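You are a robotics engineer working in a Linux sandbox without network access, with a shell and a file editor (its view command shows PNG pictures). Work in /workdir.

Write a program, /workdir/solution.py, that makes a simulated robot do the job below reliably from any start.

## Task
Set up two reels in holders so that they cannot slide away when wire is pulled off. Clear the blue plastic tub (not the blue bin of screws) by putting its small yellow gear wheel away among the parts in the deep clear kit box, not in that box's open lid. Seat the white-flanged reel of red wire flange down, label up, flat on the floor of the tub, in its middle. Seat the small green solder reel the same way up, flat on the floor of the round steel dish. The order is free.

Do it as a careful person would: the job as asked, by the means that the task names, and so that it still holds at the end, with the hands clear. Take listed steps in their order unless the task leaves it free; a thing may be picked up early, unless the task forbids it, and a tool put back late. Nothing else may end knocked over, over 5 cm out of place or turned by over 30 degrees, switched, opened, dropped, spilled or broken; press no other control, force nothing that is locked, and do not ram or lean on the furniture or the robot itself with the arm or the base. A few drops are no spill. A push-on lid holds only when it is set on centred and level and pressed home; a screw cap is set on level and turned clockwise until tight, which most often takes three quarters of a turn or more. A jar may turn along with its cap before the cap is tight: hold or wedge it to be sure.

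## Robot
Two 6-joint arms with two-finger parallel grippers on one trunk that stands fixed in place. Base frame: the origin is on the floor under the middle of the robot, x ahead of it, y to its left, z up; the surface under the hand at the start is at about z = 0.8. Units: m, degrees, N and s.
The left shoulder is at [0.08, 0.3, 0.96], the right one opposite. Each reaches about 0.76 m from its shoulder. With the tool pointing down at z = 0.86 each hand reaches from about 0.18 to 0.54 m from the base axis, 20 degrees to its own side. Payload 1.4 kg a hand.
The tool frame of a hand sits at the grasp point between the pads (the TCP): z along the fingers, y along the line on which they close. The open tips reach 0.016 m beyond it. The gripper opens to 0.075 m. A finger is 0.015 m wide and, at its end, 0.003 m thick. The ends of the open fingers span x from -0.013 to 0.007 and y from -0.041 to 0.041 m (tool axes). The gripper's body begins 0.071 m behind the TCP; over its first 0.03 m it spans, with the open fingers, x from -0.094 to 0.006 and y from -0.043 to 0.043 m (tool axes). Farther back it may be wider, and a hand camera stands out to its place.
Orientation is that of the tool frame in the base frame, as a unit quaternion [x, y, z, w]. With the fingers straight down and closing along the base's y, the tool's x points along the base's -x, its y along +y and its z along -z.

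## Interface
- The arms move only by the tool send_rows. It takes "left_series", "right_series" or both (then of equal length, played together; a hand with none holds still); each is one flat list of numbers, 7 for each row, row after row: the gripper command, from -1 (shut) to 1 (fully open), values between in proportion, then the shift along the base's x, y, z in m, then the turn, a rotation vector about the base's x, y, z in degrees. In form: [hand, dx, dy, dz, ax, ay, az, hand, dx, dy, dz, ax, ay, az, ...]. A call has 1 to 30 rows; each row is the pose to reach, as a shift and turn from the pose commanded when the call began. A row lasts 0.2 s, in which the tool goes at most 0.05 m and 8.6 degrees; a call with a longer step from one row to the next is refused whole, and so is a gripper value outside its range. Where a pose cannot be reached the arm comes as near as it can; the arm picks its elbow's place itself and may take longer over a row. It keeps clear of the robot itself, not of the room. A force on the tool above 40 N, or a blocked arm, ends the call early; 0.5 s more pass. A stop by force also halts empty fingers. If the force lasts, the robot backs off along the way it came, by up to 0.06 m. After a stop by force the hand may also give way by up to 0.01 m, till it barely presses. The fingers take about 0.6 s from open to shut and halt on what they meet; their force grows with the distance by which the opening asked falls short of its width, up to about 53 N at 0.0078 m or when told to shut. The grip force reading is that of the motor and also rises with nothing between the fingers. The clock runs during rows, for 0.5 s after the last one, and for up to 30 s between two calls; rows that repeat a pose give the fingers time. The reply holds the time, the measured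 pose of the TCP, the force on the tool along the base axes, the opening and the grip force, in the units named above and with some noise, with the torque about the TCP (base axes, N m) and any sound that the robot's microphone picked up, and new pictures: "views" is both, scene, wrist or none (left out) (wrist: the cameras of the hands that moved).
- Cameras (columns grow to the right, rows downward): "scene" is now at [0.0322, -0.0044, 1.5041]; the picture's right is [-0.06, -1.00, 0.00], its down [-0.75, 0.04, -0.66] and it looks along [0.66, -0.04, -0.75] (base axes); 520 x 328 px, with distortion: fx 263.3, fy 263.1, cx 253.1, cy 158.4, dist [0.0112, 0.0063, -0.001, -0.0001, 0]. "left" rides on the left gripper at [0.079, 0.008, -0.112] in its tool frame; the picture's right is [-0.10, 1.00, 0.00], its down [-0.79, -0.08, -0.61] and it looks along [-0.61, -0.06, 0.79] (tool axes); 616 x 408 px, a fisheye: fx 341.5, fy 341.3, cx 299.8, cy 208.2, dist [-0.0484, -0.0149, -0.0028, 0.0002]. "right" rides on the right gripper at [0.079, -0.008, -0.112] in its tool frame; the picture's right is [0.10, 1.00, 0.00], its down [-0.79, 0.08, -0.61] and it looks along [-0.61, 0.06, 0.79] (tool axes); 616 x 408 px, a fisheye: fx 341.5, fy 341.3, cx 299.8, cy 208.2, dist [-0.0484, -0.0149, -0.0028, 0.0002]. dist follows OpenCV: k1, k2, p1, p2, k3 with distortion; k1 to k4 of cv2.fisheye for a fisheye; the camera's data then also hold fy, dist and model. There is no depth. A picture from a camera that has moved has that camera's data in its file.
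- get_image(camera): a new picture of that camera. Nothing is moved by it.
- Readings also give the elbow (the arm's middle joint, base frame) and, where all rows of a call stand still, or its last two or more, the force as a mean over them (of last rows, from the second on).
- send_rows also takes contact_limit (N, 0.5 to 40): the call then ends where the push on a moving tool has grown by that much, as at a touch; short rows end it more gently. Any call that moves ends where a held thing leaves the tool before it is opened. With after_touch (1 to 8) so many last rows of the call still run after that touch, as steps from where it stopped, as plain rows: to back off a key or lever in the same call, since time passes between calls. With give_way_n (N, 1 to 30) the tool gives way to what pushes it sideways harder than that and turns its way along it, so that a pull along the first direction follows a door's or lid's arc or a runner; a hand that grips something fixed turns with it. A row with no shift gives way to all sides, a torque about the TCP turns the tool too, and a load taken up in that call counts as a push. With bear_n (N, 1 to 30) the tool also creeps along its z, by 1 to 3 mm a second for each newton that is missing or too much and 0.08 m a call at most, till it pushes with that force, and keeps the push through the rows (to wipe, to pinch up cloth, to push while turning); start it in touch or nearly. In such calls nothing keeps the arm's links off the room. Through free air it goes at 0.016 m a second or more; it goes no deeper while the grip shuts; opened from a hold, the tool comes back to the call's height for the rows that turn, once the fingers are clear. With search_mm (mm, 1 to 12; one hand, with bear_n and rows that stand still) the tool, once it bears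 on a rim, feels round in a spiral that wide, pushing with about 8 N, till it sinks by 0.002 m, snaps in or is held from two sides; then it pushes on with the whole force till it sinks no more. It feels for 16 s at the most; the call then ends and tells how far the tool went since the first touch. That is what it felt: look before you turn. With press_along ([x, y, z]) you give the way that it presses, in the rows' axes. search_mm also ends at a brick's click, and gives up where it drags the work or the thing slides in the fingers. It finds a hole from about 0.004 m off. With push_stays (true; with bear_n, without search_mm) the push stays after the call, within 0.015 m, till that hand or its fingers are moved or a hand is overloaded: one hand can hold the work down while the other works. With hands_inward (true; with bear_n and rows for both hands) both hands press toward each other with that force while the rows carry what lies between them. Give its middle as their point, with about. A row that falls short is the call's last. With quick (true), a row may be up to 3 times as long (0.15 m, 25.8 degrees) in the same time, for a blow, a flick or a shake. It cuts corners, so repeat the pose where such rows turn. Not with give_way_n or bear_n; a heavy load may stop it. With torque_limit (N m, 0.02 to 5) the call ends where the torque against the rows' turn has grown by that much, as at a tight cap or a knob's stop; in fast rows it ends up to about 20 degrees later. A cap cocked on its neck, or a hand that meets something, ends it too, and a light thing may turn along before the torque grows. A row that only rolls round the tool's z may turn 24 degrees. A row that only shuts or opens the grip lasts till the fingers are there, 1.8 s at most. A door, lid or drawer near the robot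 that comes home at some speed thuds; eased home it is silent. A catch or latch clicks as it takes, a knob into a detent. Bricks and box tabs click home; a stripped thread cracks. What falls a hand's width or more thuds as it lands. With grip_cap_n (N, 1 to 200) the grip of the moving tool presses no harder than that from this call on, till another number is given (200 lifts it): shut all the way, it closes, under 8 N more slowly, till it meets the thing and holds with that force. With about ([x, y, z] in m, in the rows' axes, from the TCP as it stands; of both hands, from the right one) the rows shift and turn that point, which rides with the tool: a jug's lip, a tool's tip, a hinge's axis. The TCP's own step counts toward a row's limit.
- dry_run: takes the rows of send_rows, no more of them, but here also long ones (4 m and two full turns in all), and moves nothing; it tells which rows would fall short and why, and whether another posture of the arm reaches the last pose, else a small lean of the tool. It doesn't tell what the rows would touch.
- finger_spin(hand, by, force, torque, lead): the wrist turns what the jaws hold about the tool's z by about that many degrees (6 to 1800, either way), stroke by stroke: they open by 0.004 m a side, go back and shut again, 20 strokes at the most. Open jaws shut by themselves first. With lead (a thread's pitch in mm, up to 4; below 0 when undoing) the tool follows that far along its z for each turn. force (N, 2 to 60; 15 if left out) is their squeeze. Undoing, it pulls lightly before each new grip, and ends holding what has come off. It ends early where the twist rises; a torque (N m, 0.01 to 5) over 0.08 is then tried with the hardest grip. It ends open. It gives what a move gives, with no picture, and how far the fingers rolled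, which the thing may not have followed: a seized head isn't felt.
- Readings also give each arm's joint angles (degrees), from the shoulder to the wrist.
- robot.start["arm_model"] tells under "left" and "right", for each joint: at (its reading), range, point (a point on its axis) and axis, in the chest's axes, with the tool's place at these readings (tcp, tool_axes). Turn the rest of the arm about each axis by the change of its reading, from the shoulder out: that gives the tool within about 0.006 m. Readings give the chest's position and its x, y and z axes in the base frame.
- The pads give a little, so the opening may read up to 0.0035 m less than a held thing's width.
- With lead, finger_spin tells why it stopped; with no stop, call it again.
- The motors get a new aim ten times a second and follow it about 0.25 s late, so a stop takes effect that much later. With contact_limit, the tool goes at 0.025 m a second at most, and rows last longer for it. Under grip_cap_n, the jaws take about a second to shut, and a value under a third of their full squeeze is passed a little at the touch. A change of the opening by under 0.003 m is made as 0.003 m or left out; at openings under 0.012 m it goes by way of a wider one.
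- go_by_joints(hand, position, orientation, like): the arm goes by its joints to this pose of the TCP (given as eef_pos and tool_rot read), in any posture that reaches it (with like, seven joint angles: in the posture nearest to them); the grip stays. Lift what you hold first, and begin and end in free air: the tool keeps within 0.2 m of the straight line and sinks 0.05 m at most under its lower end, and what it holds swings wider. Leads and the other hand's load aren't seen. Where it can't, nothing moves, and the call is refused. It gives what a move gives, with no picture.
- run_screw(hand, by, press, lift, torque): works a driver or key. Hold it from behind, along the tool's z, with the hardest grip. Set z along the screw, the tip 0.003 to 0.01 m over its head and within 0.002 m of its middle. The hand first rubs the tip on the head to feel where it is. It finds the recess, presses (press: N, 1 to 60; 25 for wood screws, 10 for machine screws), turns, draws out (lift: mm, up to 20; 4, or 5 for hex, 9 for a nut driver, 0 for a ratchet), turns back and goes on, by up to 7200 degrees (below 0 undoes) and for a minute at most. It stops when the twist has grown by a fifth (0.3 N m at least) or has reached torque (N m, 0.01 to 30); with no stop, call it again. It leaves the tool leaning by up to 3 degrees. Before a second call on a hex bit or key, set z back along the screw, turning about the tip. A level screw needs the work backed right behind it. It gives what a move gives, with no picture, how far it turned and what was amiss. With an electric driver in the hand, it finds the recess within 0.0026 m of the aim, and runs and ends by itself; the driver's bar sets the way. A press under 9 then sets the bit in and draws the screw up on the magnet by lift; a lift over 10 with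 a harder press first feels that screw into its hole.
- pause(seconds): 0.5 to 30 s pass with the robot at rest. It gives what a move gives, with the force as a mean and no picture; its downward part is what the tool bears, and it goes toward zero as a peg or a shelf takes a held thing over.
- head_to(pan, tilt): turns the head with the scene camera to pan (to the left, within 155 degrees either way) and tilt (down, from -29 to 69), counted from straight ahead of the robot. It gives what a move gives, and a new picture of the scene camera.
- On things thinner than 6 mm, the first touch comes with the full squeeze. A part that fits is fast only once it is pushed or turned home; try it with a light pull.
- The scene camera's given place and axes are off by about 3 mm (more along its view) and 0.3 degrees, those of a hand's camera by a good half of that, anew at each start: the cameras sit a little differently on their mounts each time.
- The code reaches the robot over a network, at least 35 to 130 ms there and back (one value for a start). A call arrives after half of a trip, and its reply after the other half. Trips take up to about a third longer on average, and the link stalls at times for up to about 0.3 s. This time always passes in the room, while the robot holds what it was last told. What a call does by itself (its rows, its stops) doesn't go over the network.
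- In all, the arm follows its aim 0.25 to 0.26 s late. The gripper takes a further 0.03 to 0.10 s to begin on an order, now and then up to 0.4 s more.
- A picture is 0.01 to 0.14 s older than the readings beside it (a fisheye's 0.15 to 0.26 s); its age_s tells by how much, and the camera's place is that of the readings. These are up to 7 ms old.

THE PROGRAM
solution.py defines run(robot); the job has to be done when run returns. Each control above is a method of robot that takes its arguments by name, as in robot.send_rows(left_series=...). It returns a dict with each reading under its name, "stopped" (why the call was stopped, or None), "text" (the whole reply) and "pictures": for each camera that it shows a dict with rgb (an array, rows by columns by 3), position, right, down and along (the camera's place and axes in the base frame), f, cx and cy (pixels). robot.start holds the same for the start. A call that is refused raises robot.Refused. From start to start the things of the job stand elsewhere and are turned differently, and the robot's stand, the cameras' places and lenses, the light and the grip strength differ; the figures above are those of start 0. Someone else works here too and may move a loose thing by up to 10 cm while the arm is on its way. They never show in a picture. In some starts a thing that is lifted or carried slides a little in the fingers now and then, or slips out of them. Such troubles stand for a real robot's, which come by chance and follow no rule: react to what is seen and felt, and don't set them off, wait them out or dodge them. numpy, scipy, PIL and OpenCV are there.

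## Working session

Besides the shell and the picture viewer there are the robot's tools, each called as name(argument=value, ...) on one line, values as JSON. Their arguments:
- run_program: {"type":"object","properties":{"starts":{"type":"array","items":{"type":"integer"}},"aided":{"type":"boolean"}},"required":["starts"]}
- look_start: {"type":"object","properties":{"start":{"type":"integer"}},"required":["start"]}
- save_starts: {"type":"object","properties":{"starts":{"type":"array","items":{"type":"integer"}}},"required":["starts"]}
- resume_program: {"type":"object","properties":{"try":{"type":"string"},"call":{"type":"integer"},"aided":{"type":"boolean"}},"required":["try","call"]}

Start 0 reads:
t: 0.0
left_eef_pos: [0.3944, 0.3015, 0.8895]
left_tool_rot: [-0.001, 1.0, -0.002, -0.006]
left_wrist_force: [-0.5, 0.2, 0.0]
left_moment: [-0.01, 0.0, -0.02]
left_finger_gap: 0.0749
left_grip_force: 0.0
left_joint angles: [-0.3, 26.5, 0.0, 92.7, 61.5, 89.8, -0.3]
left_elbow: [0.1982, 0.301, 1.1961]
right_eef_pos: [0.398, -0.2994, 0.8842]
right_tool_rot: [-0.004, 1.0, -0.003, 0.002]
right_wrist_force: [-0.1, 0.4, -0.2]
right_moment: [0.02, -0.03, 0.02]
right_finger_gap: 0.0749
right_grip_force: 0.0
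right_joint angles: [0.3, 26.8, 0.0, 93.3, 59.7, 90.3, -0.3]
right_elbow: [0.1992, -0.2991, 1.1959]
chest position: [-0.0, -0.0002, 0.96]
chest axes: [[1.0, 0.0, 0.0], [0.0, 1.0, 0.0], [0.0, 0.0, 1.0]]
head pan, tilt: [-3.2, 48.5]
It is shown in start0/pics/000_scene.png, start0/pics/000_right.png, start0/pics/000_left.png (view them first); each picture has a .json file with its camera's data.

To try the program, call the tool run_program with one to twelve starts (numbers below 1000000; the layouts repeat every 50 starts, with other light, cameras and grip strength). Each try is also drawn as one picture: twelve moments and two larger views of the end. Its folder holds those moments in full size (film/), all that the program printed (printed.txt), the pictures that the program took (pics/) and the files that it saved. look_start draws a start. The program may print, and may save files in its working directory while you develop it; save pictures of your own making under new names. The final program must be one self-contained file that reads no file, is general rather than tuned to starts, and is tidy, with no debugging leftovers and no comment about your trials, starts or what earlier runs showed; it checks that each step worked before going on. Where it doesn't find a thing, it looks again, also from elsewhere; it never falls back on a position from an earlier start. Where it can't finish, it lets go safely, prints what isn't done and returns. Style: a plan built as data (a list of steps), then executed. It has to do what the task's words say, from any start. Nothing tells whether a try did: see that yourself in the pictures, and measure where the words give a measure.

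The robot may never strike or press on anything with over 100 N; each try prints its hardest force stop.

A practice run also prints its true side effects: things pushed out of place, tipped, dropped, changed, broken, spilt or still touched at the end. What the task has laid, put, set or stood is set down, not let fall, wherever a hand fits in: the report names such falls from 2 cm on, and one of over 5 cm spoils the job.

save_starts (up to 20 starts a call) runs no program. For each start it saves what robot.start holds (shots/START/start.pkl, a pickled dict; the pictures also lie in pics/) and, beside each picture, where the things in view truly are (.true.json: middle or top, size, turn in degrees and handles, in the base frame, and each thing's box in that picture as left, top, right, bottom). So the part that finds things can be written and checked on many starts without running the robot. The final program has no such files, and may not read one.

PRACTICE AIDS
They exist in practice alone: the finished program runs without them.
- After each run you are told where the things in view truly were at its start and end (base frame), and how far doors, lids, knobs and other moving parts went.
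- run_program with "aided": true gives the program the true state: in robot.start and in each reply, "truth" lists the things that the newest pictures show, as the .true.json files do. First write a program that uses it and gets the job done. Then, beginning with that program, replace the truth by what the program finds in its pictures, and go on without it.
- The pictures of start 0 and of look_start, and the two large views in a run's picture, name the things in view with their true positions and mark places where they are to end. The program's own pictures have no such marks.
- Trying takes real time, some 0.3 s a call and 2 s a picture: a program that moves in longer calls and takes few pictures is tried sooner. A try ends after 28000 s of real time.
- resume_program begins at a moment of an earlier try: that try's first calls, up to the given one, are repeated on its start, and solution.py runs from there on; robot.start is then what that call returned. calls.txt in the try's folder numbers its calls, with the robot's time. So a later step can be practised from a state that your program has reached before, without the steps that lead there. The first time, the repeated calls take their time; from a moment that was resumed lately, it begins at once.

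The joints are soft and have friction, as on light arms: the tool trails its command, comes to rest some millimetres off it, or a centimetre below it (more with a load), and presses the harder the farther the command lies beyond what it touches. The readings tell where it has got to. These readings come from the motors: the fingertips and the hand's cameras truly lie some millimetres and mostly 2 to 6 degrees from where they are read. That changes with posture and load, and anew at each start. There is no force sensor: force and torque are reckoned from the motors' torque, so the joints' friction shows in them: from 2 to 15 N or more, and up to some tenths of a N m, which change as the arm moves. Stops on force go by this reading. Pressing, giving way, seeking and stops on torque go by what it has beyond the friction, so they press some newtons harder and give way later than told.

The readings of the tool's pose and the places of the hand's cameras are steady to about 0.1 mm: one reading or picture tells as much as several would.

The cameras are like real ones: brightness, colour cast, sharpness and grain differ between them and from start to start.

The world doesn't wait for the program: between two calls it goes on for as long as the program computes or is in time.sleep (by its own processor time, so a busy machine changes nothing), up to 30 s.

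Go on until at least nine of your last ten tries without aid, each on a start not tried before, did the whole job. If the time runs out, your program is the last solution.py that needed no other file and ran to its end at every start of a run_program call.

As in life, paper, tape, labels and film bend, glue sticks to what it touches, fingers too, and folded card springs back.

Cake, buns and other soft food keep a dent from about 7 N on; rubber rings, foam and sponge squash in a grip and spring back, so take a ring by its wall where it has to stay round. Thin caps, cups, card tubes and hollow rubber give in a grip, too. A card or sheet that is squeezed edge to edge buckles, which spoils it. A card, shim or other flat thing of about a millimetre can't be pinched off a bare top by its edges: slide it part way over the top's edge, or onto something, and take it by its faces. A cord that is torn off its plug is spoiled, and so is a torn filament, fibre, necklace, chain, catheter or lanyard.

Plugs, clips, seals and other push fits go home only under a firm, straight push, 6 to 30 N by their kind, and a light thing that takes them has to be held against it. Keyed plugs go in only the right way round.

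```bash
cd /workdir; ls -laR . | head -50; cat start0/pics/*.json; nproc; free -g; python3 -c "import cv2, scipy, numpy; print(cv2.__version__, scipy.__version__, numpy.__version__)"; pip list 2>/dev/null
```

```text
.:
total 16
drwxr-xr-x  4 agent agent 4096 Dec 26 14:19 .
drwxr-xr-x 22 root  root  4096 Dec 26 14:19 ..
drwxr-xr-x  2 agent agent 4096 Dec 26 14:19 pics
drwxr-xr-x  3 agent agent 4096 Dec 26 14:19 start0

./pics:
total 8
drwxr-xr-x 2 agent agent 4096 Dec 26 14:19 .
drwxr-xr-x 4 agent agent 4096 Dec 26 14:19 ..

./start0:
total 12
drwxr-xr-x 3 agent agent 4096 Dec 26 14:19 .
drwxr-xr-x 4 agent agent 4096 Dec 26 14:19 ..
drwxr-xr-x 2 agent agent 4096 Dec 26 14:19 pics

./start0/pics:
total 964
drwxr-xr-x 2 agent agent   4096 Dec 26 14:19 .
drwxr-xr-x 3 agent agent   4096 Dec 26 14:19 ..
-rw-r--r-- 1 agent agent    275 Jan  1  1970 000_left.json
-rw-r--r-- 1 agent agent 390508 Jan  1  1970 000_left.png
-rw-r--r-- 1 agent agent    278 Jan  1  1970 000_right.json
-rw-r--r-- 1 agent agent 299576 Jan  1  1970 000_right.png
-rw-r--r-- 1 agent agent    278 Jan  1  1970 000_scene.json
-rw-r--r-- 1 agent agent 269922 Jan  1  1970 000_scene.png
{"position": [0.3167, 0.3092, 1.0032], "right": [0.0956, 0.9954, -0.0056], "down": [0.7951, -0.073, 0.602], "along": [0.5988, -0.062, -0.7985], "f": 341.5, "cx": 299.8, "cy": 208.2, "fy": 341.3, "dist": [-0.0484, -0.0149, -0.0028, 0.0002], "model": "fisheye", "age_s": 0.185}{"position": [0.3186, -0.3078, 0.9969], "right": [-0.1078, 0.9942, -0.0061], "down": [0.7847, 0.0889, 0.6134], "along": [0.6104, 0.0613, -0.7897], "f": 341.5, "cx": 299.8, "cy": 208.2, "fy": 341.3, "dist": [-0.0484, -0.0149, -0.0028, 0.0002], "model": "fisheye", "age_s": 0.189}{"position": [0.0322, -0.0044, 1.5041], "right": [-0.0554, -0.9985, 0.0], "down":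 [-0.7478, 0.0415, -0.6626], "along": [0.6616, -0.0367, -0.7489], "f": 263.3, "cx": 253.1, "cy": 158.4, "fy": 263.1, "dist": [0.0112, 0.0063, -0.001, -0.0001, 0], "model": "radial", "age_s": 0.025}2
               total        used        free      shared  buff/cache   available
Mem:               3           0           3           0           0           3
Swap:              0           0           0
4.12.0 1.16.1 2.3.5
```

View /workdir/start0/pics/000_scene.png

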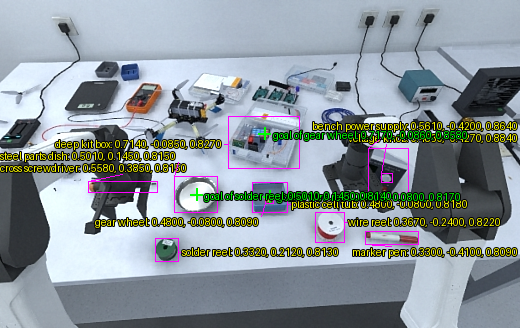

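View /workdir/start0/pics/000_right.png

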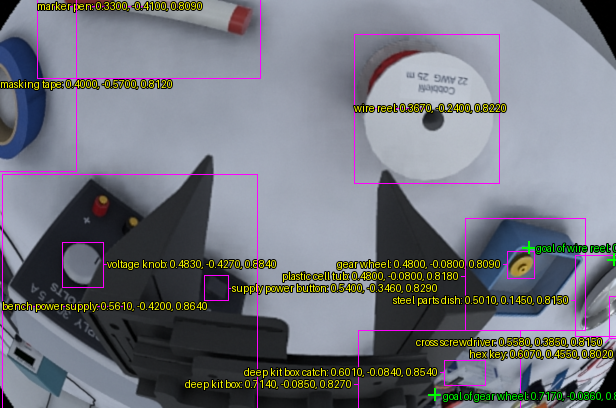

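View /workdir/start0/pics/000_left.png

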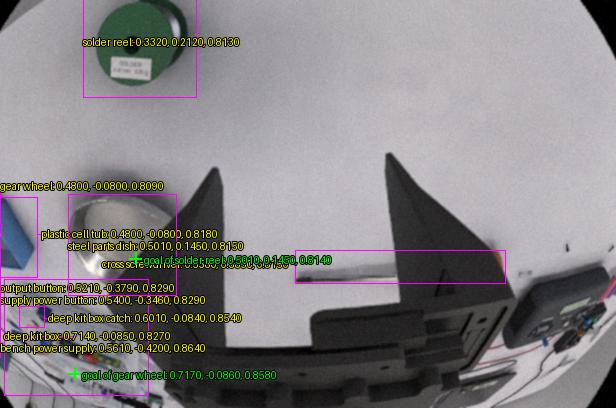

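save_starts(starts=[0,1,2,3,4,5,6,7,8,9,10,11,12,13,14,15,16,17,18,19])

```text
shots/0: start.pkl, pics/000_scene.true.json, pics/000_right.true.json, pics/000_left.true.json
shots/1: start.pkl, pics/000_scene.true.json, pics/000_right.true.json, pics/000_left.true.json
shots/2: start.pkl, pics/000_scene.true.json, pics/000_right.true.json, pics/000_left.true.json
shots/3: start.pkl, pics/000_scene.true.json, pics/000_right.true.json, pics/000_left.true.json
shots/4: start.pkl, pics/000_scene.true.json, pics/000_right.true.json, pics/000_left.true.json
shots/5: start.pkl, pics/000_scene.true.json, pics/000_right.true.json, pics/000_left.true.json
shots/6: start.pkl, pics/000_scene.true.json, pics/000_right.true.json, pics/000_left.true.json
shots/7: start.pkl, pics/000_scene.true.json, pics/000_right.true.json, pics/000_left.true.json
shots/8: start.pkl, pics/000_scene.true.json, pics/000_right.true.json, pics/000_left.true.json
shots/9: start.pkl, pics/000_scene.true.json, pics/000_right.true.json, pics/000_left.true.json
shots/10: start.pkl, pics/000_scene.true.json, pics/000_right.true.json, pics/000_left.true.json
shots/11: start.pkl, pics/000_scene.true.json, pics/000_right.true.json, pics/000_left.true.json
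shots/12: start.pkl, pics/000_scene.true.json, pics/000_right.true.json, pics/000_left.true.json
shots/13: start.pkl, pics/000_scene.true.json, pics/000_right.true.json, pics/000_left.true.json
shots/14: start.pkl, pics/000_scene.true.json, pics/000_right.true.json, pics/000_left.true.json
shots/15: start.pkl, pics/000_scene.true.json, pics/000_right.true.json, pics/000_left.true.json
shots/16: start.pkl, pics/000_scene.true.json, pics/000_right.true.json, pics/000_left.true.json
shots/17: start.pkl, pics/000_scene.true.json, pics/000_right.true.json, pics/000_left.true.json
shots/18: start.pkl, pics/000_scene.true.json, pics/000_right.true.json, pics/000_left.true.json
shots/19: start.pkl, pics/000_scene.true.json, pics/000_right.true.json, pics/000_left.true.json
```

```bash
cd /workdir; ls shots/0 shots/0/pics; cat shots/0/pics/000_scene.true.json; echo; python3 -c "
import pickle
d=pickle.load(open('shots/0/start.pkl','rb'))
for k,v in d.items():
    if k=='pictures':
        for c,p in v.items(): print(c,{a:(b if a!='rgb' else b.shape) for a,b in p.items()})
    else: print(k,repr(v))
"
```

```text
shots/0:
pics
start.pkl

shots/0/pics:
000_left.json
000_left.png
000_left.true.json
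000_right.json
000_right.png
000_right.true.json
000_scene.json
000_scene.png
000_scene.true.json
{"time_s": 0.0, "things": [{"name": "gear wheel", "centre": [0.48, -0.08, 0.809], "size": [0.026, 0.026, 0.01], "yaw": -180.0, "tilt": 0, "foot_top_z": [0.804, 0.814], "box": [265, 194, 273, 203]}, {"name": "deep kit box", "centre": [0.714, -0.085, 0.827], "size": [0.177, 0.218, 0.055], "yaw": 157.0, "tilt": 0, "foot_top_z": [0.8, 0.855], "box": [228, 116, 299, 168]}, {"name": "wire reel", "centre": [0.367, -0.24, 0.822], "size": [0.07, 0.07, 0.045], "yaw": -77.0, "tilt": 0, "foot_top_z": [0.8, 0.845], "box": [315, 212, 344, 242]}, {"name": "plastic cell tub", "centre": [0.48, -0.08, 0.818], "size": [0.084, 0.1, 0.036], "yaw": -180.0, "tilt": 0, "foot_top_z": [0.8, 0.836], "box": [252, 182, 287, 212]}, {"name": "solder reel", "centre": [0.332, 0.212, 0.813], "size": [0.052, 0.052, 0.027], "yaw": 72.0, "tilt": 0, "foot_top_z": [0.8, 0.827], "box": [155, 238, 178, 261]}, {"name": "dish", "top": [0.501, 0.145, 0.814], "size": [0.082, 0.082], "yaw": -82.0}, {"name": "marker pen", "centre": [0.33, -0.41, 0.809], "size": [0.135, 0.02, 0.018], "yaw": -100.0, "tilt": 0, "foot_top_z": [0.8, 0.818], "box": [365, 231, 418, 244]}, {"name": "voltage knob", "centre": [0.483, -0.427, 0.884], "handles": [[0.481, -0.426, 0.884]], "moves": "turns", "axis": [0.87, -0.5, 0.0], "pivot": [0.493, -0.433, 0.884], "now": 0.0, "shut_open": [0.0, 270.0], "box": [381, 173, 392, 182]}, {"name": "output button", "centre": [0.521, -0.379, 0.829], "handles": [[0.519, -0.377, 0.829]], "moves": "slides", "axis": [0.87, -0.5, 0.0], "now": -0.0, "shut_open": [0.0, 0.003]}, {"name": "supply power button", "centre": [0.54, -0.346, 0.829], "handles": [[0.538, -0.345, 0.829]], "moves": "slides", "axis": [0.87, -0.5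, 0.0], "now": -0.0, "shut_open": [0.0, 0.003]}, {"name": "cross screwdriver", "centre": [0.558, 0.385, 0.815], "size": [0.204, 0.034, 0.031], "yaw": -87.0, "tilt": 0, "foot_top_z": [0.8, 0.831], "handles": [[0.555, 0.441, 0.815]], "box": [88, 181, 157, 192]}, {"name": "steel parts dish", "centre": [0.501, 0.145, 0.815], "size": [0.13, 0.127, 0.03], "yaw": -82.0, "tilt": 0, "foot_top_z": [0.8, 0.83], "box": [174, 176, 217, 212]}, {"name": "bench power supply", "centre": [0.561, -0.42, 0.864], "size": [0.171, 0.131, 0.129], "yaw": -120.0, "tilt": 0, "foot_top_z": [0.8, 0.929], "box": [368, 148, 408, 194]}, {"name": "hex key", "centre": [0.607, 0.455, 0.802], "size": [0.095, 0.036, 0.005], "yaw": -100.0, "tilt": 0, "foot_top_z": [0.8, 0.805], "handles": [[0.594, 0.467, 0.802]]}, {"name": "masking tape", "centre": [0.4, -0.57, 0.812], "size": [0.112, 0.112, 0.025], "yaw": -180.0, "tilt": 0, "foot_top_z": [0.8, 0.825]}, {"name": "deep kit box catch", "centre": [0.601, -0.084, 0.854], "handles": [[0.592, -0.081, 0.853]], "moves": "turns", "axis": [-0.39, -0.92, 0.0], "pivot": [0.617, -0.091, 0.853], "now": 90.0, "shut_open": [0.0, 90.0]}]}
stopped None
text 't: 0.0\nleft_eef_pos: [0.3944, 0.3015, 0.8895]\nleft_tool_rot: [-0.001, 1.0, -0.002, -0.006]\nleft_wrist_force: [-0.5, 0.2, 0.0]\nleft_moment: [-0.01, 0.0, -0.02]\nleft_finger_gap: 0.0749\nleft_grip_force: 0.0\nleft_joint angles: [-0.3, 26.5, 0.0, 92.7, 61.5, 89.8, -0.3]\nleft_elbow: [0.1982, 0.301, 1.1961]\nright_eef_pos: [0.398, -0.2994, 0.8842]\nright_tool_rot: [-0.004, 1.0, -0.003, 0.002]\nright_wrist_force: [-0.1, 0.4, -0.2]\nright_moment: [0.02, -0.03, 0.02]\nright_finger_gap: 0.0749\nright_grip_force: 0.0\nright_joint angles: [0.3, 26.8, 0.0, 93.3, 59.7, 90.3, -0.3]\nright_elbow: [0.1992, -0.2991, 1.1959]\nchest position: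 [-0.0, -0.0002, 0.96]\nchest axes: [[1.0, 0.0, 0.0], [0.0, 1.0, 0.0], [0.0, 0.0, 1.0]]\nhead pan, tilt: [-3.2, 48.5]'
t 0.0
left_eef_pos [0.3944, 0.3015, 0.8895]
left_tool_rot [-0.001, 1.0, -0.002, -0.006]
left_wrist_force [-0.5, 0.2, 0.0]
left_moment [-0.01, 0.0, -0.02]
left_finger_gap 0.0749
left_grip_force 0.0
left_joint angles [-0.3, 26.5, 0.0, 92.7, 61.5, 89.8, -0.3]
left_elbow [0.1982, 0.301, 1.1961]
right_eef_pos [0.398, -0.2994, 0.8842]
right_tool_rot [-0.004, 1.0, -0.003, 0.002]
right_wrist_force [-0.1, 0.4, -0.2]
right_moment [0.02, -0.03, 0.02]
right_finger_gap 0.0749
right_grip_force 0.0
right_joint angles [0.3, 26.8, 0.0, 93.3, 59.7, 90.3, -0.3]
right_elbow [0.1992, -0.2991, 1.1959]
chest position [-0.0, -0.0002, 0.96]
chest axes [[1.0, 0.0, 0.0], [0.0, 1.0, 0.0], [0.0, 0.0, 1.0]]
head pan, tilt [-3.2, 48.5]
scene {'position': array([ 0.0322, -0.0044,  1.5041]), 'right': array([-0.0554, -0.9985,  0.    ]), 'down': array([-0.7478,  0.0415, -0.6626]), 'along': array([ 0.6616, -0.0367, -0.7489]), 'f': 263.3, 'cx': 253.1, 'cy': 158.4, 'fy': 263.1, 'dist': array([ 0.0112,  0.0063, -0.001 , -0.0001,  0.    ]), 'model': 'radial', 'age_s': 0.025, 'rgb': (328, 520, 3)}
right {'position': array([ 0.3186, -0.3078,  0.9969]), 'right': array([-0.1078,  0.9942, -0.0061]), 'down': array([0.7847, 0.0889, 0.6134]), 'along': array([ 0.6104,  0.0613, -0.7897]), 'f': 341.5, 'cx': 299.8, 'cy': 208.2, 'fy': 341.3, 'dist': array([-0.0484, -0.0149, -0.0028,  0.0002]), 'model': 'fisheye', 'age_s': 0.189, 'rgb': (408, 616, 3)}
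left {'position': array([0.3167, 0.3092, 1.0032]), 'right': array([ 0.0956,  0.9954, -0.0056]), 'down': array([ 0.7951, -0.073 ,  0.602 ]), 'along': array([ 0.5988, -0.062 , -0.7985]), 'f': 341.5, 'cx': 299.8, 'cy': 208.2, 'fy': 341.3, 'dist': array([-0.0484, -0.0149, -0.0028,  0.0002]), 'model': 'fisheye', 'age_s': 0.185, 'rgb': (408, 616, 3)}
arm_model {'left': {'at': [-0.32, 26.51, 0.0, 92.65, 61.49, 89.78, -0.26], 'range': [[-148.0, 173.0], [-88.0, 118.0], [0.0, 0.0], [2.0, 175.0], [-88.0, 88.0], [2.0, 178.0], [-118.0, 118.0]], 'point': [[0.06, 0.3, -0.0409], [0.08, 0.3001, 0.0], [0.08, 0.3001, 0.0], [0.1978, 0.3007, 0.2362], [0.441, 0.3021, 0.1692], [0.4797, 0.3023, 0.0948], [0.4398, 0.302, 0.0599]], 'axis': [[0.0, 0.0, -1.0], [-0.0055, 1.0, 0.0], [0.0, 0.0, 0.0], [-0.0055, 1.0, 0.0], [-0.0055, 1.0, 0.0], [0.9999, 0.0055, -0.0115], [0.0115, 0.004, 0.9999]], 'slides': [False, False, False, False, False, False, False], 'tcp': [0.3943, 0.3014, -0.0705], 'tool_axes': [[-0.9999, -0.001, 0.0115], [-0.0011, 1.0, -0.004], [-0.0115, -0.004, -0.9999]]}, 'right': {'at': [0.27, 26.81, 0.0, 93.28, 59.69, 90.31, -0.27], 'range': [[-148.0, 173.0], [-88.0, 118.0], [0.0, 0.0], [2.0, 175.0], [-88.0, 88.0], [2.0, 178.0], [-118.0, 118.0]], 'point': [[0.06, -0.3, -0.0409], [0.08, -0.2999, 0.0], [0.08, -0.2999, 0.0], [0.1991, -0.2993, 0.2356], [0.4411, -0.2982, 0.1647], [0.4809, -0.298, 0.0908], [0.4416, -0.2984, 0.0554]], 'axis': [[0.0, 0.0, 1.0], [-0.0047, 1.0, 0.0], [0.0, 0.0, 0.0], [-0.0047, 1.0, 0.0], [-0.0047, 1.0, 0.0], [-1.0, -0.0047, -0.0038], [0.0038, -0.0054, -1.0]], 'slides': [False, False, False, False, False, False, False], 'tcp': [0.3981, -0.2995, -0.0758], 'tool_axes': [[-1.0, -0.0095, -0.0037], [-0.0094, 0.9999, -0.0054], [0.0038, -0.0054, -1.0]]}}
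```

save_starts(starts=[20,21,22,23,24,25,26,27,28,29,30,31,32,33,34,35,36,37,38,39])

```text
shots/20: start.pkl, pics/000_scene.true.json, pics/000_right.true.json, pics/000_left.true.json
shots/21: start.pkl, pics/000_scene.true.json, pics/000_right.true.json, pics/000_left.true.json
shots/22: start.pkl, pics/000_scene.true.json, pics/000_right.true.json, pics/000_left.true.json
shots/23: start.pkl, pics/000_scene.true.json, pics/000_right.true.json, pics/000_left.true.json
shots/24: start.pkl, pics/000_scene.true.json, pics/000_right.true.json, pics/000_left.true.json
shots/25: start.pkl, pics/000_scene.true.json, pics/000_right.true.json, pics/000_left.true.json
shots/26: start.pkl, pics/000_scene.true.json, pics/000_right.true.json, pics/000_left.true.json
shots/27: start.pkl, pics/000_scene.true.json, pics/000_right.true.json, pics/000_left.true.json
shots/28: start.pkl, pics/000_scene.true.json, pics/000_right.true.json, pics/000_left.true.json
shots/29: start.pkl, pics/000_scene.true.json, pics/000_right.true.json, pics/000_left.true.json
shots/30: start.pkl, pics/000_scene.true.json, pics/000_right.true.json, pics/000_left.true.json
shots/31: start.pkl, pics/000_scene.true.json, pics/000_right.true.json, pics/000_left.true.json
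shots/32: start.pkl, pics/000_scene.true.json, pics/000_right.true.json, pics/000_left.true.json
shots/33: start.pkl, pics/000_scene.true.json, pics/000_right.true.json, pics/000_left.true.json
shots/34: start.pkl, pics/000_scene.true.json, pics/000_right.true.json, pics/000_left.true.json
shots/35: start.pkl, pics/000_scene.true.json, pics/000_right.true.json, pics/000_left.true.json
shots/36: start.pkl, pics/000_scene.true.json, pics/000_right.true.json, pics/000_left.true.json
shots/37: start.pkl, pics/000_scene.true.json, pics/000_right.true.json, pics/000_left.true.json
shots/38: start.pkl, pics/000_scene.true.json, pics/000_right.true.json, pics/000_left.true.json
shots/39: start.pkl, pics/000_scene.true.json, pics/000_right.true.json, pics/000_left.true.json
```

```bash
cd /workdir; mkdir -p tmp; cat > tmp/ls.py <<'E'
import json,pickle,sys
for s in range(40):
    try: t=json.load(open(f'shots/{s}/pics/000_scene.true.json'))['things']
    except: continue
    d=pickle.load(open(f'shots/{s}/start.pkl','rb'))
    D={x['name']:x for x in t}
    o=f'{s:2d} '
    for n in ['gear wheel','plastic cell tub','wire reel','solder reel','steel parts dish','deep kit box','bench power supply']:
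        x=D.get(n)
        o+= f"| {n[:4]} {x['centre'][0]:.3f} {x['centre'][1]:+.3f} {x['yaw']:+4.0f} " if x else '| none '
    print(o)
    if len(sys.argv)>1:
        print('     ',[(n[:4],D[n]['size'],D[n]['foot_top_z']) for n in ['gear wheel','plastic cell tub','wire reel','solder reel','steel parts dish','deep kit box']], d['head pan, tilt'],d['chest position'])
E
python3 tmp/ls.py; python3 tmp/ls.py 1 | grep -v '|' | head -12
```

```text
 0 | gear 0.480 -0.080 -180 | plas 0.480 -0.080 -180 | wire 0.367 -0.240  -77 | sold 0.332 +0.212  +72 | stee 0.501 +0.145  -82 | deep 0.714 -0.085 +157 | benc 0.561 -0.420 -120 
 1 | gear 0.480 -0.080 -180 | plas 0.480 -0.080 -180 | wire 0.379 -0.276 +101 | sold 0.307 +0.190  +93 | stee 0.425 +0.069  +73 | deep 0.714 -0.085 +157 | benc 0.561 -0.420 -120 
 2 | gear 0.530 -0.080 -180 | plas 0.530 -0.080 -180 | wire 0.369 -0.198  -63 | sold 0.439 +0.279  -74 | stee 0.509 +0.078 +131 | deep 0.764 -0.085 +157 | benc 0.611 -0.420 -120 
 3 | gear 0.480 -0.080 -180 | plas 0.480 -0.080 -180 | wire 0.418 -0.215 -146 | sold 0.375 +0.151  -32 | stee 0.504 +0.110  +80 | deep 0.714 -0.085 +157 | benc 0.561 -0.420 -120 
 4 | gear 0.480 -0.130 -180 | plas 0.480 -0.130 -180 | wire 0.402 -0.387 -175 | sold 0.454 +0.205  +87 | stee 0.404 +0.063  +72 | deep 0.714 -0.135 +157 | benc 0.561 -0.470 -120 
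 5 | gear 0.480 -0.030 -180 | plas 0.480 -0.030 -180 | wire 0.360 -0.168 +171 | sold 0.407 +0.341  -22 | stee 0.448 +0.143 +120 | deep 0.714 -0.035 +157 | benc 0.561 -0.370 -120 
 6 | gear 0.480 -0.130 -180 | plas 0.480 -0.130 -180 | wire 0.501 -0.259 -161 | sold 0.428 +0.294 -165 | stee 0.535 +0.129 -178 | deep 0.714 -0.135 +157 | benc 0.561 -0.470 -120 
 7 | gear 0.480 -0.080 -180 | plas 0.480 -0.080 -180 | wire 0.384 -0.200  +31 | sold 0.448 +0.248  -59 | stee 0.415 +0.072  -67 | deep 0.714 -0.085 +157 | benc 0.561 -0.420 -120 
 8 | gear 0.480 -0.030 -180 | plas 0.480 -0.030 -180 | wire 0.330 -0.132 +176 | sold 0.417 +0.271 -128 | stee 0.384 +0.131 +124 | deep 0.714 -0.035 +157 | benc 0.561 -0.370 -120 
 9 | gear 0.530 -0.030 -180 | plas 0.530 -0.030 -180 | wire 0.499 -0.200 -162 | sold 0.541 +0.233 +139 | stee 0.454 +0.111   -4 | deep 0.764 -0.035 +157 | benc 0.611 -0.370 -120 
10 | gear 0.530 -0.030 -180 | plas 0.530 -0.030 -180 | wire 0.398 -0.182 +144 | sold 0.459 +0.307 -154 | stee 0.449 +0.158 -102 | deep 0.764 -0.035 +157 | benc 0.611 -0.370 -120 
11 | gear 0.480 -0.180 -180 | plas 0.480 -0.180 -180 | wire 0.392 -0.366 +121 | sold 0.482 +0.216  +79 | none | deep 0.714 -0.185 +157 | benc 0.561 -0.520 -120 
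12 | gear 0.480 -0.080 -180 | plas 0.480 -0.080 -180 | wire 0.358 -0.116  +96 | sold 0.315 +0.118  +94 | stee 0.450 +0.082  -19 | deep 0.714 -0.085 +157 | benc 0.561 -0.420 -120 
13 | gear 0.530 -0.030 -180 | plas 0.530 -0.030 -180 | wire 0.404 -0.079  +78 | none | stee 0.479 +0.251   +4 | deep 0.764 -0.035 +157 | benc 0.611 -0.370 -120 
14 | gear 0.480 -0.080 -180 | plas 0.480 -0.080 -180 | wire 0.319 -0.217 -146 | sold 0.331 +0.168 -146 | stee 0.531 +0.182 -117 | deep 0.714 -0.085 +157 | benc 0.561 -0.420 -120 
15 | gear 0.480 -0.080 -180 | plas 0.480 -0.080 -180 | wire 0.354 -0.133 +124 | sold 0.357 +0.251 +107 | stee 0.482 +0.075  +43 | deep 0.714 -0.085 +157 | benc 0.561 -0.420 -120 
16 | gear 0.530 -0.130 -180 | plas 0.530 -0.130 -180 | wire 0.400 -0.178  +79 | sold 0.352 +0.114   +0 | stee 0.597 +0.145 -174 | deep 0.764 -0.135 +157 | benc 0.611 -0.470 -120 
17 | gear 0.480 -0.080 -180 | plas 0.480 -0.080 -180 | wire 0.336 -0.168 -149 | sold 0.479 +0.283  +10 | stee 0.473 +0.090 +103 | deep 0.714 -0.085 +157 | benc 0.561 -0.420 -120 
18 | gear 0.480 -0.080 -180 | plas 0.480 -0.080 -180 | wire 0.334 -0.164  +80 | sold 0.351 +0.073   -4 | stee 0.433 +0.222  -15 | deep 0.714 -0.085 +157 | benc 0.561 -0.420 -120 
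19 | gear 0.530 -0.080 -180 | plas 0.530 -0.080 -180 | wire 0.355 -0.234  +94 | sold 0.409 +0.228 -174 | stee 0.530 +0.171  -76 | deep 0.764 -0.085 +157 | benc 0.611 -0.420 -120 
20 | gear 0.480 -0.080 -180 | plas 0.480 -0.080 -180 | wire 0.498 -0.252   +2 | sold 0.414 +0.190  -44 | stee 0.511 +0.055  -88 | deep 0.714 -0.085 +157 | benc 0.561 -0.420 -120 
21 | gear 0.530 -0.080 -180 | plas 0.530 -0.080 -180 | wire 0.446 -0.235  +65 | sold 0.420 +0.066 -143 | stee 0.570 +0.192  -96 | deep 0.764 -0.085 +157 | benc 0.611 -0.420 -120 
22 | gear 0.530 -0.130 -180 | plas 0.530 -0.130 -180 | wire 0.441 -0.295   -1 | sold 0.430 +0.172 +128 | stee 0.489 +0.027  +73 | deep 0.764 -0.135 +157 | benc 0.611 -0.470 -120 
23 | gear 0.480 -0.080 -180 | plas 0.480 -0.080 -180 | wire 0.366 -0.232  -81 | sold 0.447 +0.239 -165 | stee 0.423 +0.095 -156 | deep 0.714 -0.085 +157 | benc 0.561 -0.420 -120 
24 | gear 0.480 -0.080 -180 | plas 0.480 -0.080 -180 | wire 0.424 -0.251 -124 | sold 0.367 +0.308  +64 | stee 0.379 +0.159 -150 | deep 0.714 -0.085 +157 | benc 0.561 -0.420 -120 
25 | gear 0.530 -0.030 -180 | plas 0.530 -0.030 -180 | wire 0.399 -0.180 +130 | sold 0.385 +0.279  +18 | stee 0.455 +0.125  -33 | deep 0.764 -0.035 +157 | benc 0.611 -0.370 -120 
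26 | gear 0.480 -0.080 -180 | plas 0.480 -0.080 -180 | wire 0.526 -0.244  +50 | sold 0.417 +0.248 +114 | stee 0.561 +0.196   -3 | deep 0.714 -0.085 +157 | benc 0.561 -0.420 -120 
27 | gear 0.580 -0.180 -180 | plas 0.580 -0.180 -180 | wire 0.403 -0.354  -70 | sold 0.577 +0.230 -171 | stee 0.534 -0.025 +179 | deep 0.814 -0.185 +157 | benc 0.661 -0.520 -120 
28 | gear 0.480 -0.080 -180 | plas 0.480 -0.080 -180 | wire 0.431 -0.211  +39 | sold 0.469 +0.188 -178 | stee 0.382 +0.074   +4 | deep 0.714 -0.085 +157 | benc 0.561 -0.420 -120 
29 | gear 0.530 -0.130 -180 | plas 0.530 -0.130 -180 | wire 0.398 -0.235 -118 | sold 0.387 +0.145 -144 | stee 0.522 +0.037 +101 | deep 0.764 -0.135 +157 | benc 0.611 -0.470 -120 
30 | gear 0.530 -0.080 -180 | plas 0.530 -0.080 -180 | wire 0.378 -0.211  -40 | sold 0.462 +0.349 -137 | stee 0.594 +0.162 +168 | deep 0.764 -0.085 +157 | benc 0.611 -0.420 -120 
31 | gear 0.480 -0.080 -180 | plas 0.480 -0.080 -180 | wire 0.440 -0.250  -23 | sold 0.404 +0.347 -125 | stee 0.411 +0.192  +69 | deep 0.714 -0.085 +157 | benc 0.561 -0.420 -120 
32 | gear 0.530 -0.080 -180 | plas 0.530 -0.080 -180 | wire 0.558 -0.211 -160 | sold 0.384 +0.332 +154 | stee 0.484 +0.207  -87 | deep 0.764 -0.085 +157 | benc 0.611 -0.420 -120 
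33 | gear 0.430 -0.130 -180 | plas 0.430 -0.130 -180 | wire 0.434 -0.247  +36 | sold 0.309 +0.204 -120 | stee 0.489 +0.115 -112 | deep 0.664 -0.135 +157 | benc 0.511 -0.470 -120 
34 | gear 0.530 -0.030 -180 | plas 0.530 -0.030 -180 | wire 0.434 -0.187  +34 | sold 0.361 +0.271 +129 | stee 0.455 +0.110  +90 | deep 0.764 -0.035 +157 | benc 0.611 -0.370 -120 
35 | gear 0.530 -0.130 -180 | plas 0.530 -0.130 -180 | wire 0.422 -0.305  +51 | sold 0.387 +0.239 -143 | stee 0.463 +0.018  -11 | deep 0.764 -0.135 +157 | benc 0.611 -0.470 -120 
36 | gear 0.430 -0.130 -180 | plas 0.430 -0.130 -180 | wire 0.417 -0.277 +128 | sold 0.405 +0.246 -175 | none | deep 0.664 -0.135 +157 | benc 0.511 -0.470 -120 
37 | gear 0.480 -0.080 -180 | plas 0.480 -0.080 -180 | wire 0.331 -0.138   +3 | sold 0.439 +0.345 +100 | stee 0.409 +0.075  -31 | deep 0.714 -0.085 +157 | benc 0.561 -0.420 -120 
38 | gear 0.530 -0.030 -180 | plas 0.530 -0.030 -180 | wire 0.380 -0.222  +68 | sold 0.359 +0.216 +101 | stee 0.551 +0.207  +21 | deep 0.764 -0.035 +157 | benc 0.611 -0.370 -120 
39 | gear 0.480 -0.130 -180 | plas 0.480 -0.130 -180 | wire 0.309 -0.215 +107 | sold 0.409 +0.196  -17 | stee 0.467 +0.027 -137 | deep 0.714 -0.135 +157 | benc 0.561 -0.470 -120 
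      [('gear', [0.026, 0.026, 0.01], [0.804, 0.814]), ('plas', [0.084, 0.1, 0.036], [0.8, 0.836]), ('wire', [0.07, 0.07, 0.045], [0.8, 0.845]), ('sold', [0.052, 0.052, 0.027], [0.8, 0.827]), ('stee', [0.13, 0.127, 0.03], [0.8, 0.83]), ('deep', [0.177, 0.218, 0.055], [0.8, 0.855])] [-3.2, 48.5] [-0.0, -0.0002, 0.96]
      [('gear', [0.026, 0.026, 0.01], [0.804, 0.814]), ('plas', [0.084, 0.1, 0.036], [0.8, 0.836]), ('wire', [0.07, 0.07, 0.045], [0.8, 0.845]), ('sold', [0.052, 0.052, 0.027], [0.8, 0.827]), ('stee', [0.13, 0.127, 0.03], [0.8, 0.83]), ('deep', [0.177, 0.218, 0.055], [0.8, 0.855])] [-18.1, 52.5] [-0.0001, 0.0002, 0.96]
      [('gear', [0.026, 0.026, 0.01], [0.804, 0.814]), ('plas', [0.084, 0.1, 0.036], [0.8, 0.836]), ('wire', [0.07, 0.07, 0.045], [0.8, 0.845]), ('sold', [0.052, 0.052, 0.027], [0.8, 0.827]), ('stee', [0.13, 0.127, 0.03], [0.8, 0.83]), ('deep', [0.177, 0.218, 0.055], [0.8, 0.855])] [9.5, 52.3] [-0.0, 0.0, 0.96]
      [('gear', [0.026, 0.026, 0.01], [0.804, 0.814]), ('plas', [0.084, 0.1, 0.036], [0.8, 0.836]), ('wire', [0.07, 0.07, 0.045], [0.8, 0.845]), ('sold', [0.052, 0.052, 0.027], [0.8, 0.827]), ('stee', [0.13, 0.127, 0.03], [0.8, 0.83]), ('deep', [0.177, 0.218, 0.055], [0.8, 0.855])] [-14.1, 58.9] [0.0, 0.0, 0.9599]
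      [('gear', [0.026, 0.026, 0.01], [0.804, 0.814]), ('plas', [0.084, 0.1, 0.036], [0.8, 0.836]), ('wire', [0.07, 0.07, 0.045], [0.8, 0.845]), ('sold', [0.052, 0.052, 0.027], [0.8, 0.827]), ('stee', [0.13, 0.127, 0.03], [0.8, 0.83]), ('deep', [0.177, 0.218, 0.055], [0.8, 0.855])] [-28.3, 63.8] [0.0001, -0.0001, 0.96]
      [('gear', [0.026, 0.026, 0.01], [0.804, 0.814]), ('plas', [0.084, 0.1, 0.036], [0.8, 0.836]), ('wire', [0.07, 0.07, 0.045], [0.8, 0.845]), ('sold', [0.052, 0.052, 0.027], [0.8, 0.827]), ('stee', [0.13, 0.127, 0.03], [0.8, 0.83]), ('deep', [0.177, 0.218, 0.055], [0.8, 0.855])] [-1.2, 48.8] [-0.0001, 0.0001, 0.9601]
      [('gear', [0.026, 0.026, 0.01], [0.804, 0.814]), ('plas', [0.084, 0.1, 0.036], [0.8, 0.836]), ('wire', [0.07, 0.07, 0.045], [0.8, 0.845]), ('sold', [0.052, 0.052, 0.027], [0.8, 0.827]), ('stee', [0.13, 0.127, 0.03], [0.8, 0.83]), ('deep', [0.177, 0.218, 0.055], [0.8, 0.855])] [-8.7, 48.8] [-0.0, -0.0, 0.96]
      [('gear', [0.026, 0.026, 0.01], [0.804, 0.814]), ('plas', [0.084, 0.1, 0.036], [0.8, 0.836]), ('wire', [0.07, 0.07, 0.045], [0.8, 0.845]), ('sold', [0.052, 0.052, 0.027], [0.8, 0.827]), ('stee', [0.13, 0.127, 0.03], [0.8, 0.83]), ('deep', [0.177, 0.218, 0.055], [0.8, 0.855])] [20.9, 58.4] [0.0002, -0.0001, 0.9598]
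      [('gear', [0.026, 0.026, 0.01], [0.804, 0.814]), ('plas', [0.084, 0.1, 0.036], [0.8, 0.836]), ('wire', [0.07, 0.07, 0.045], [0.8, 0.845]), ('sold', [0.052, 0.052, 0.027], [0.8, 0.827]), ('stee', [0.13, 0.127, 0.03], [0.8, 0.83]), ('deep', [0.177, 0.218, 0.055], [0.8, 0.855])] [21.3, 56.4] [-0.0001, -0.0001, 0.96]
      [('gear', [0.026, 0.026, 0.01], [0.804, 0.814]), ('plas', [0.084, 0.1, 0.036], [0.8, 0.836]), ('wire', [0.07, 0.07, 0.045], [0.8, 0.845]), ('sold', [0.052, 0.052, 0.027], [0.8, 0.827]), ('stee', [0.13, 0.127, 0.03], [0.8, 0.83]), ('deep', [0.177, 0.218, 0.055], [0.8, 0.855])] [-1.6, 43.2] [-0.0001, -0.0, 0.96]
      [('gear', [0.026, 0.026, 0.01], [0.804, 0.814]), ('plas', [0.084, 0.1, 0.036], [0.8, 0.836]), ('wire', [0.07, 0.07, 0.045], [0.8, 0.845]), ('sold', [0.052, 0.052, 0.027], [0.8, 0.827]), ('stee', [0.13, 0.127, 0.03], [0.8, 0.83]), ('deep', [0.177, 0.218, 0.055], [0.8, 0.855])] [10.9, 57.2] [-0.0, 0.0001, 0.96]Traceback (most recent call last):
  File "/workdir/tmp/ls.py", line 13, in <module>
    print('     ',[(n[:4],D[n]['size'],D[n]['foot_top_z']) for n in ['gear wheel','plastic cell tub','wire reel','solder reel','steel parts dish','deep kit box']], d['head pan, tilt'],d['chest position'])
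                          ~^^^
KeyError: 'steel parts dish'
```

```bash
cd /workdir; cat > tmp/mont.py <<'E'
import pickle,sys,numpy as np,cv2
cam=sys.argv[1]; ss=[int(x) for x in sys.argv[2].split(',')]; cols=int(sys.argv[3]); sc=float(sys.argv[4])
ims=[]
for s in ss:
    d=pickle.load(open(f'shots/{s}/start.pkl','rb'))
    im=d['pictures'][cam]['rgb'][:,:,::-1].copy()
    im=cv2.resize(im,None,fx=sc,fy=sc,interpolation=cv2.INTER_CUBIC)
    cv2.putText(im,str(s),(5,20),0,0.7,(0,0,255),2)
    ims.append(im)
while len(ims)%cols: ims.append(ims[0]*0)
cv2.imwrite('tmp/m.png',np.vstack([np.hstack(ims[i:i+cols]) for i in range(0,len(ims),cols)]))
E
python3 tmp/mont.py scene 0 1 3; cp tmp/m.png tmp/m0.png; python3 tmp/mont.py scene 1,2,3,4,5,6,7,8,9,11,13,27 3 1
```

```text
(no output)
```

View /workdir/tmp/m0.png

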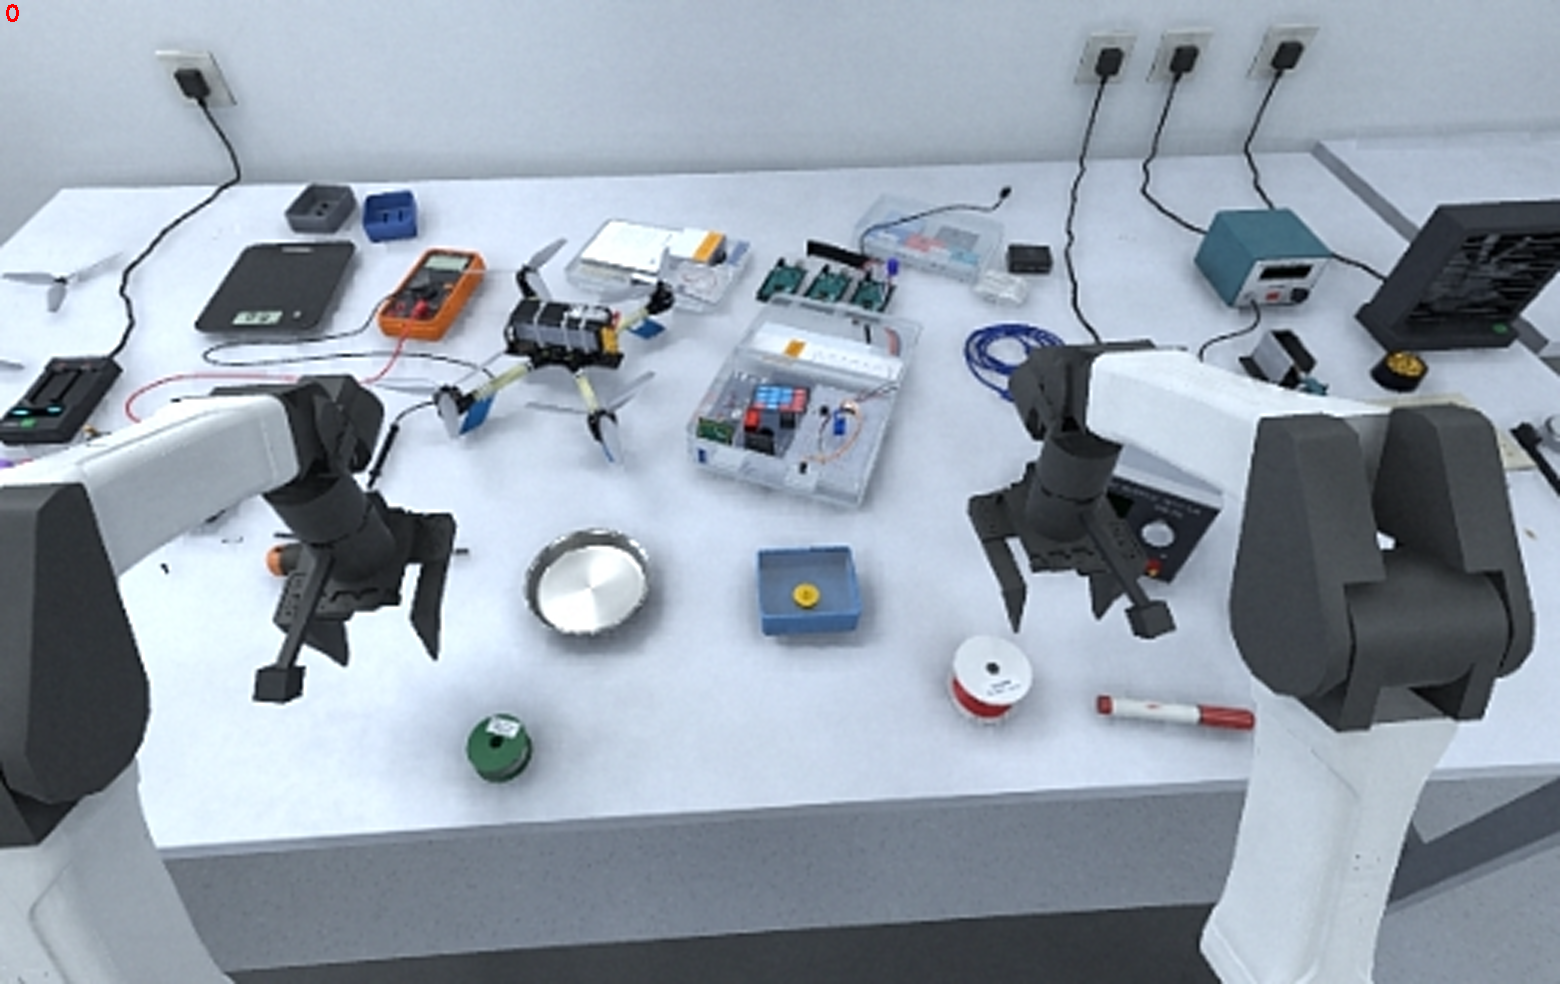

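View /workdir/tmp/m.png

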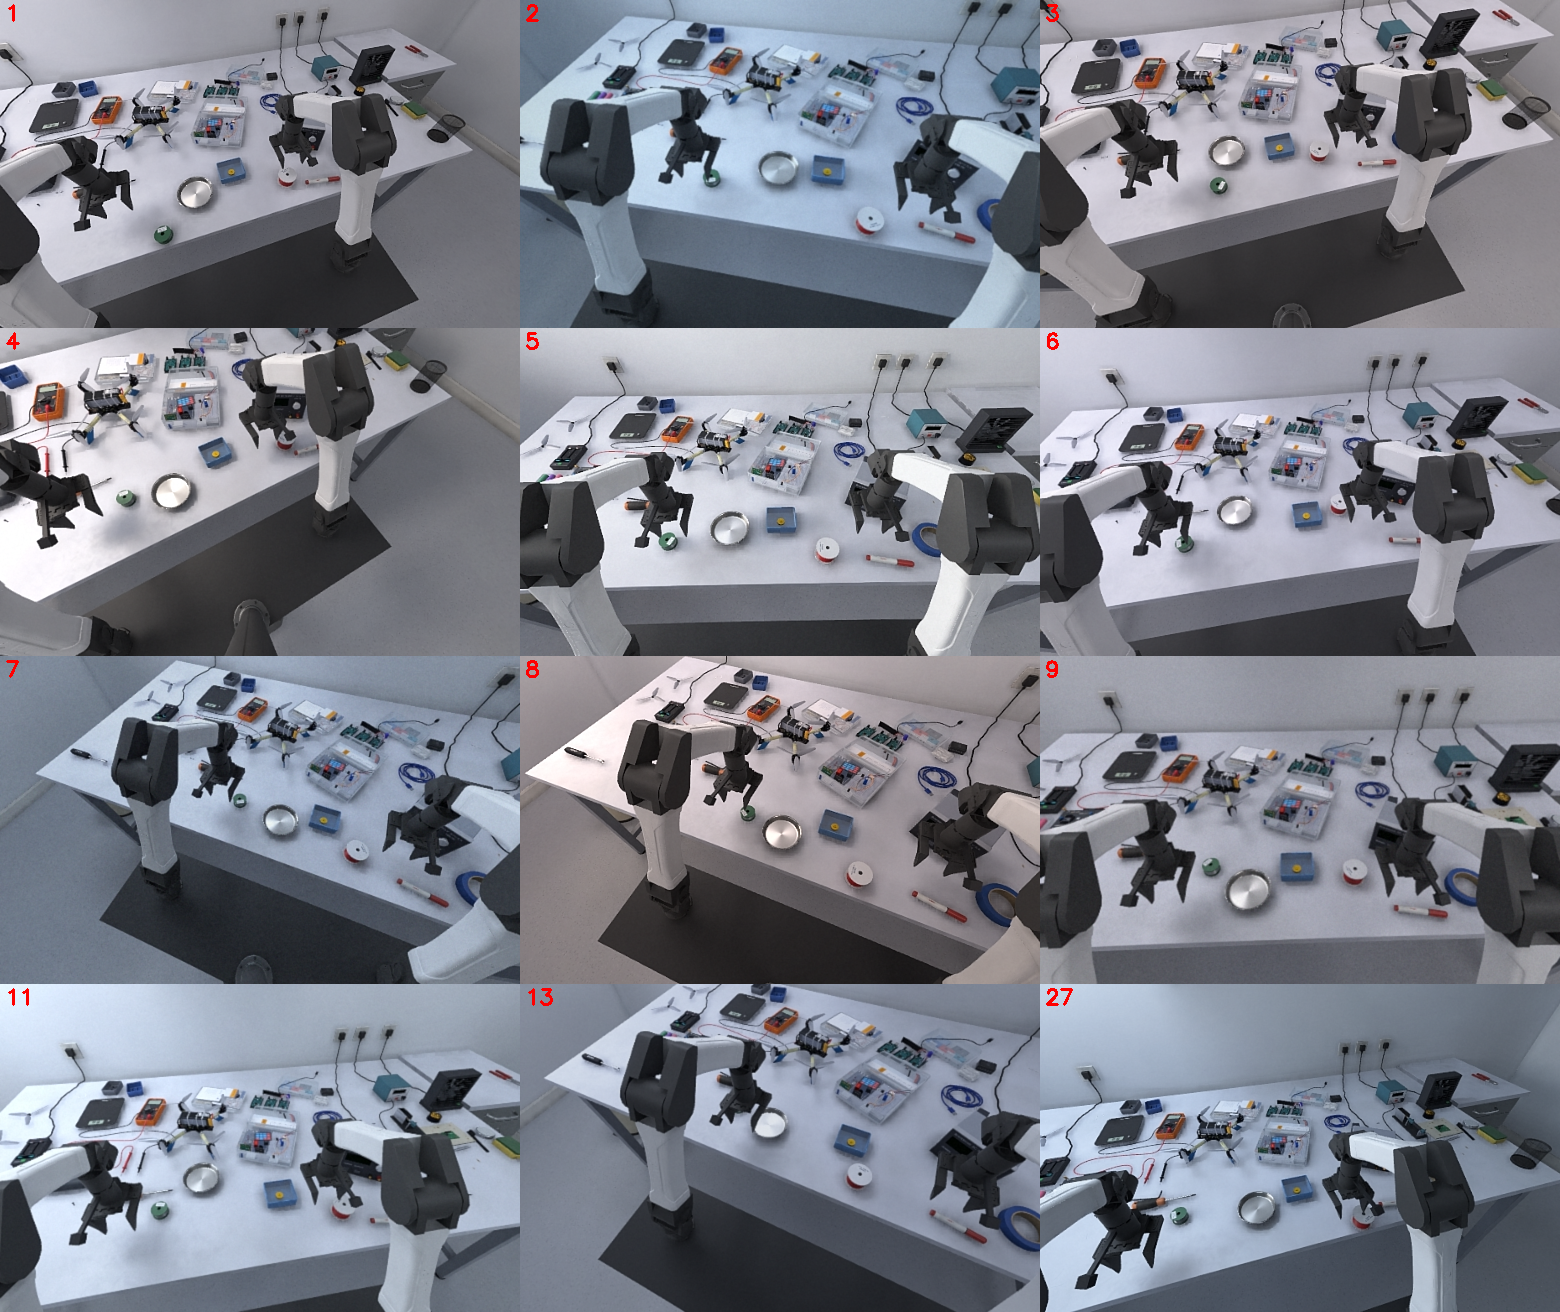

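```bash
cd /workdir; python3 tmp/mont.py right 0,1,2,4,11,27 2 1.25; python3 - <<'E'
import json,glob
names={}
for f in glob.glob('/workdir/shots/*/pics/*.true.json'):
    for t in json.load(open(f))['things']:
        names.setdefault(t['name'],set()).add((t.get('tilt'),tuple(t.get('size',()))))
for k,v in names.items(): print(k,v)
E
```

```text
gear wheel {(0, (0.026, 0.026, 0.01))}
deep kit box {(0, (0.177, 0.218, 0.055))}
wire reel {(0, (0.07, 0.07, 0.045))}
plastic cell tub {(0, (0.084, 0.1, 0.036))}
solder reel {(0, (0.052, 0.052, 0.027))}
dish {(None, (0.082, 0.082))}
marker pen {(0, (0.135, 0.02, 0.018))}
voltage knob {(None, ())}
output button {(None, ())}
supply power button {(None, ())}
cross screwdriver {(0, (0.204, 0.034, 0.031))}
bench power supply {(0, (0.171, 0.131, 0.129))}
steel parts dish {(0, (0.13, 0.127, 0.03))}
hex key {(0, (0.095, 0.036, 0.005))}
masking tape {(0, (0.112, 0.112, 0.025))}
deep kit box catch {(None, ())}
servo plug {(8, (0.014, 0.008, 0.003))}
servo lead {(None, ())}
propeller nut {(0, (0.01, 0.009, 0.007))}
anticlockwise propeller {(0, (0.155, 0.151, 0.01))}
wire offcut {(0, (0.041, 0.01, 0.005))}
servo horn {(None, ())}
glass fuse {(18, (0.02, 0.005, 0.005))}
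```

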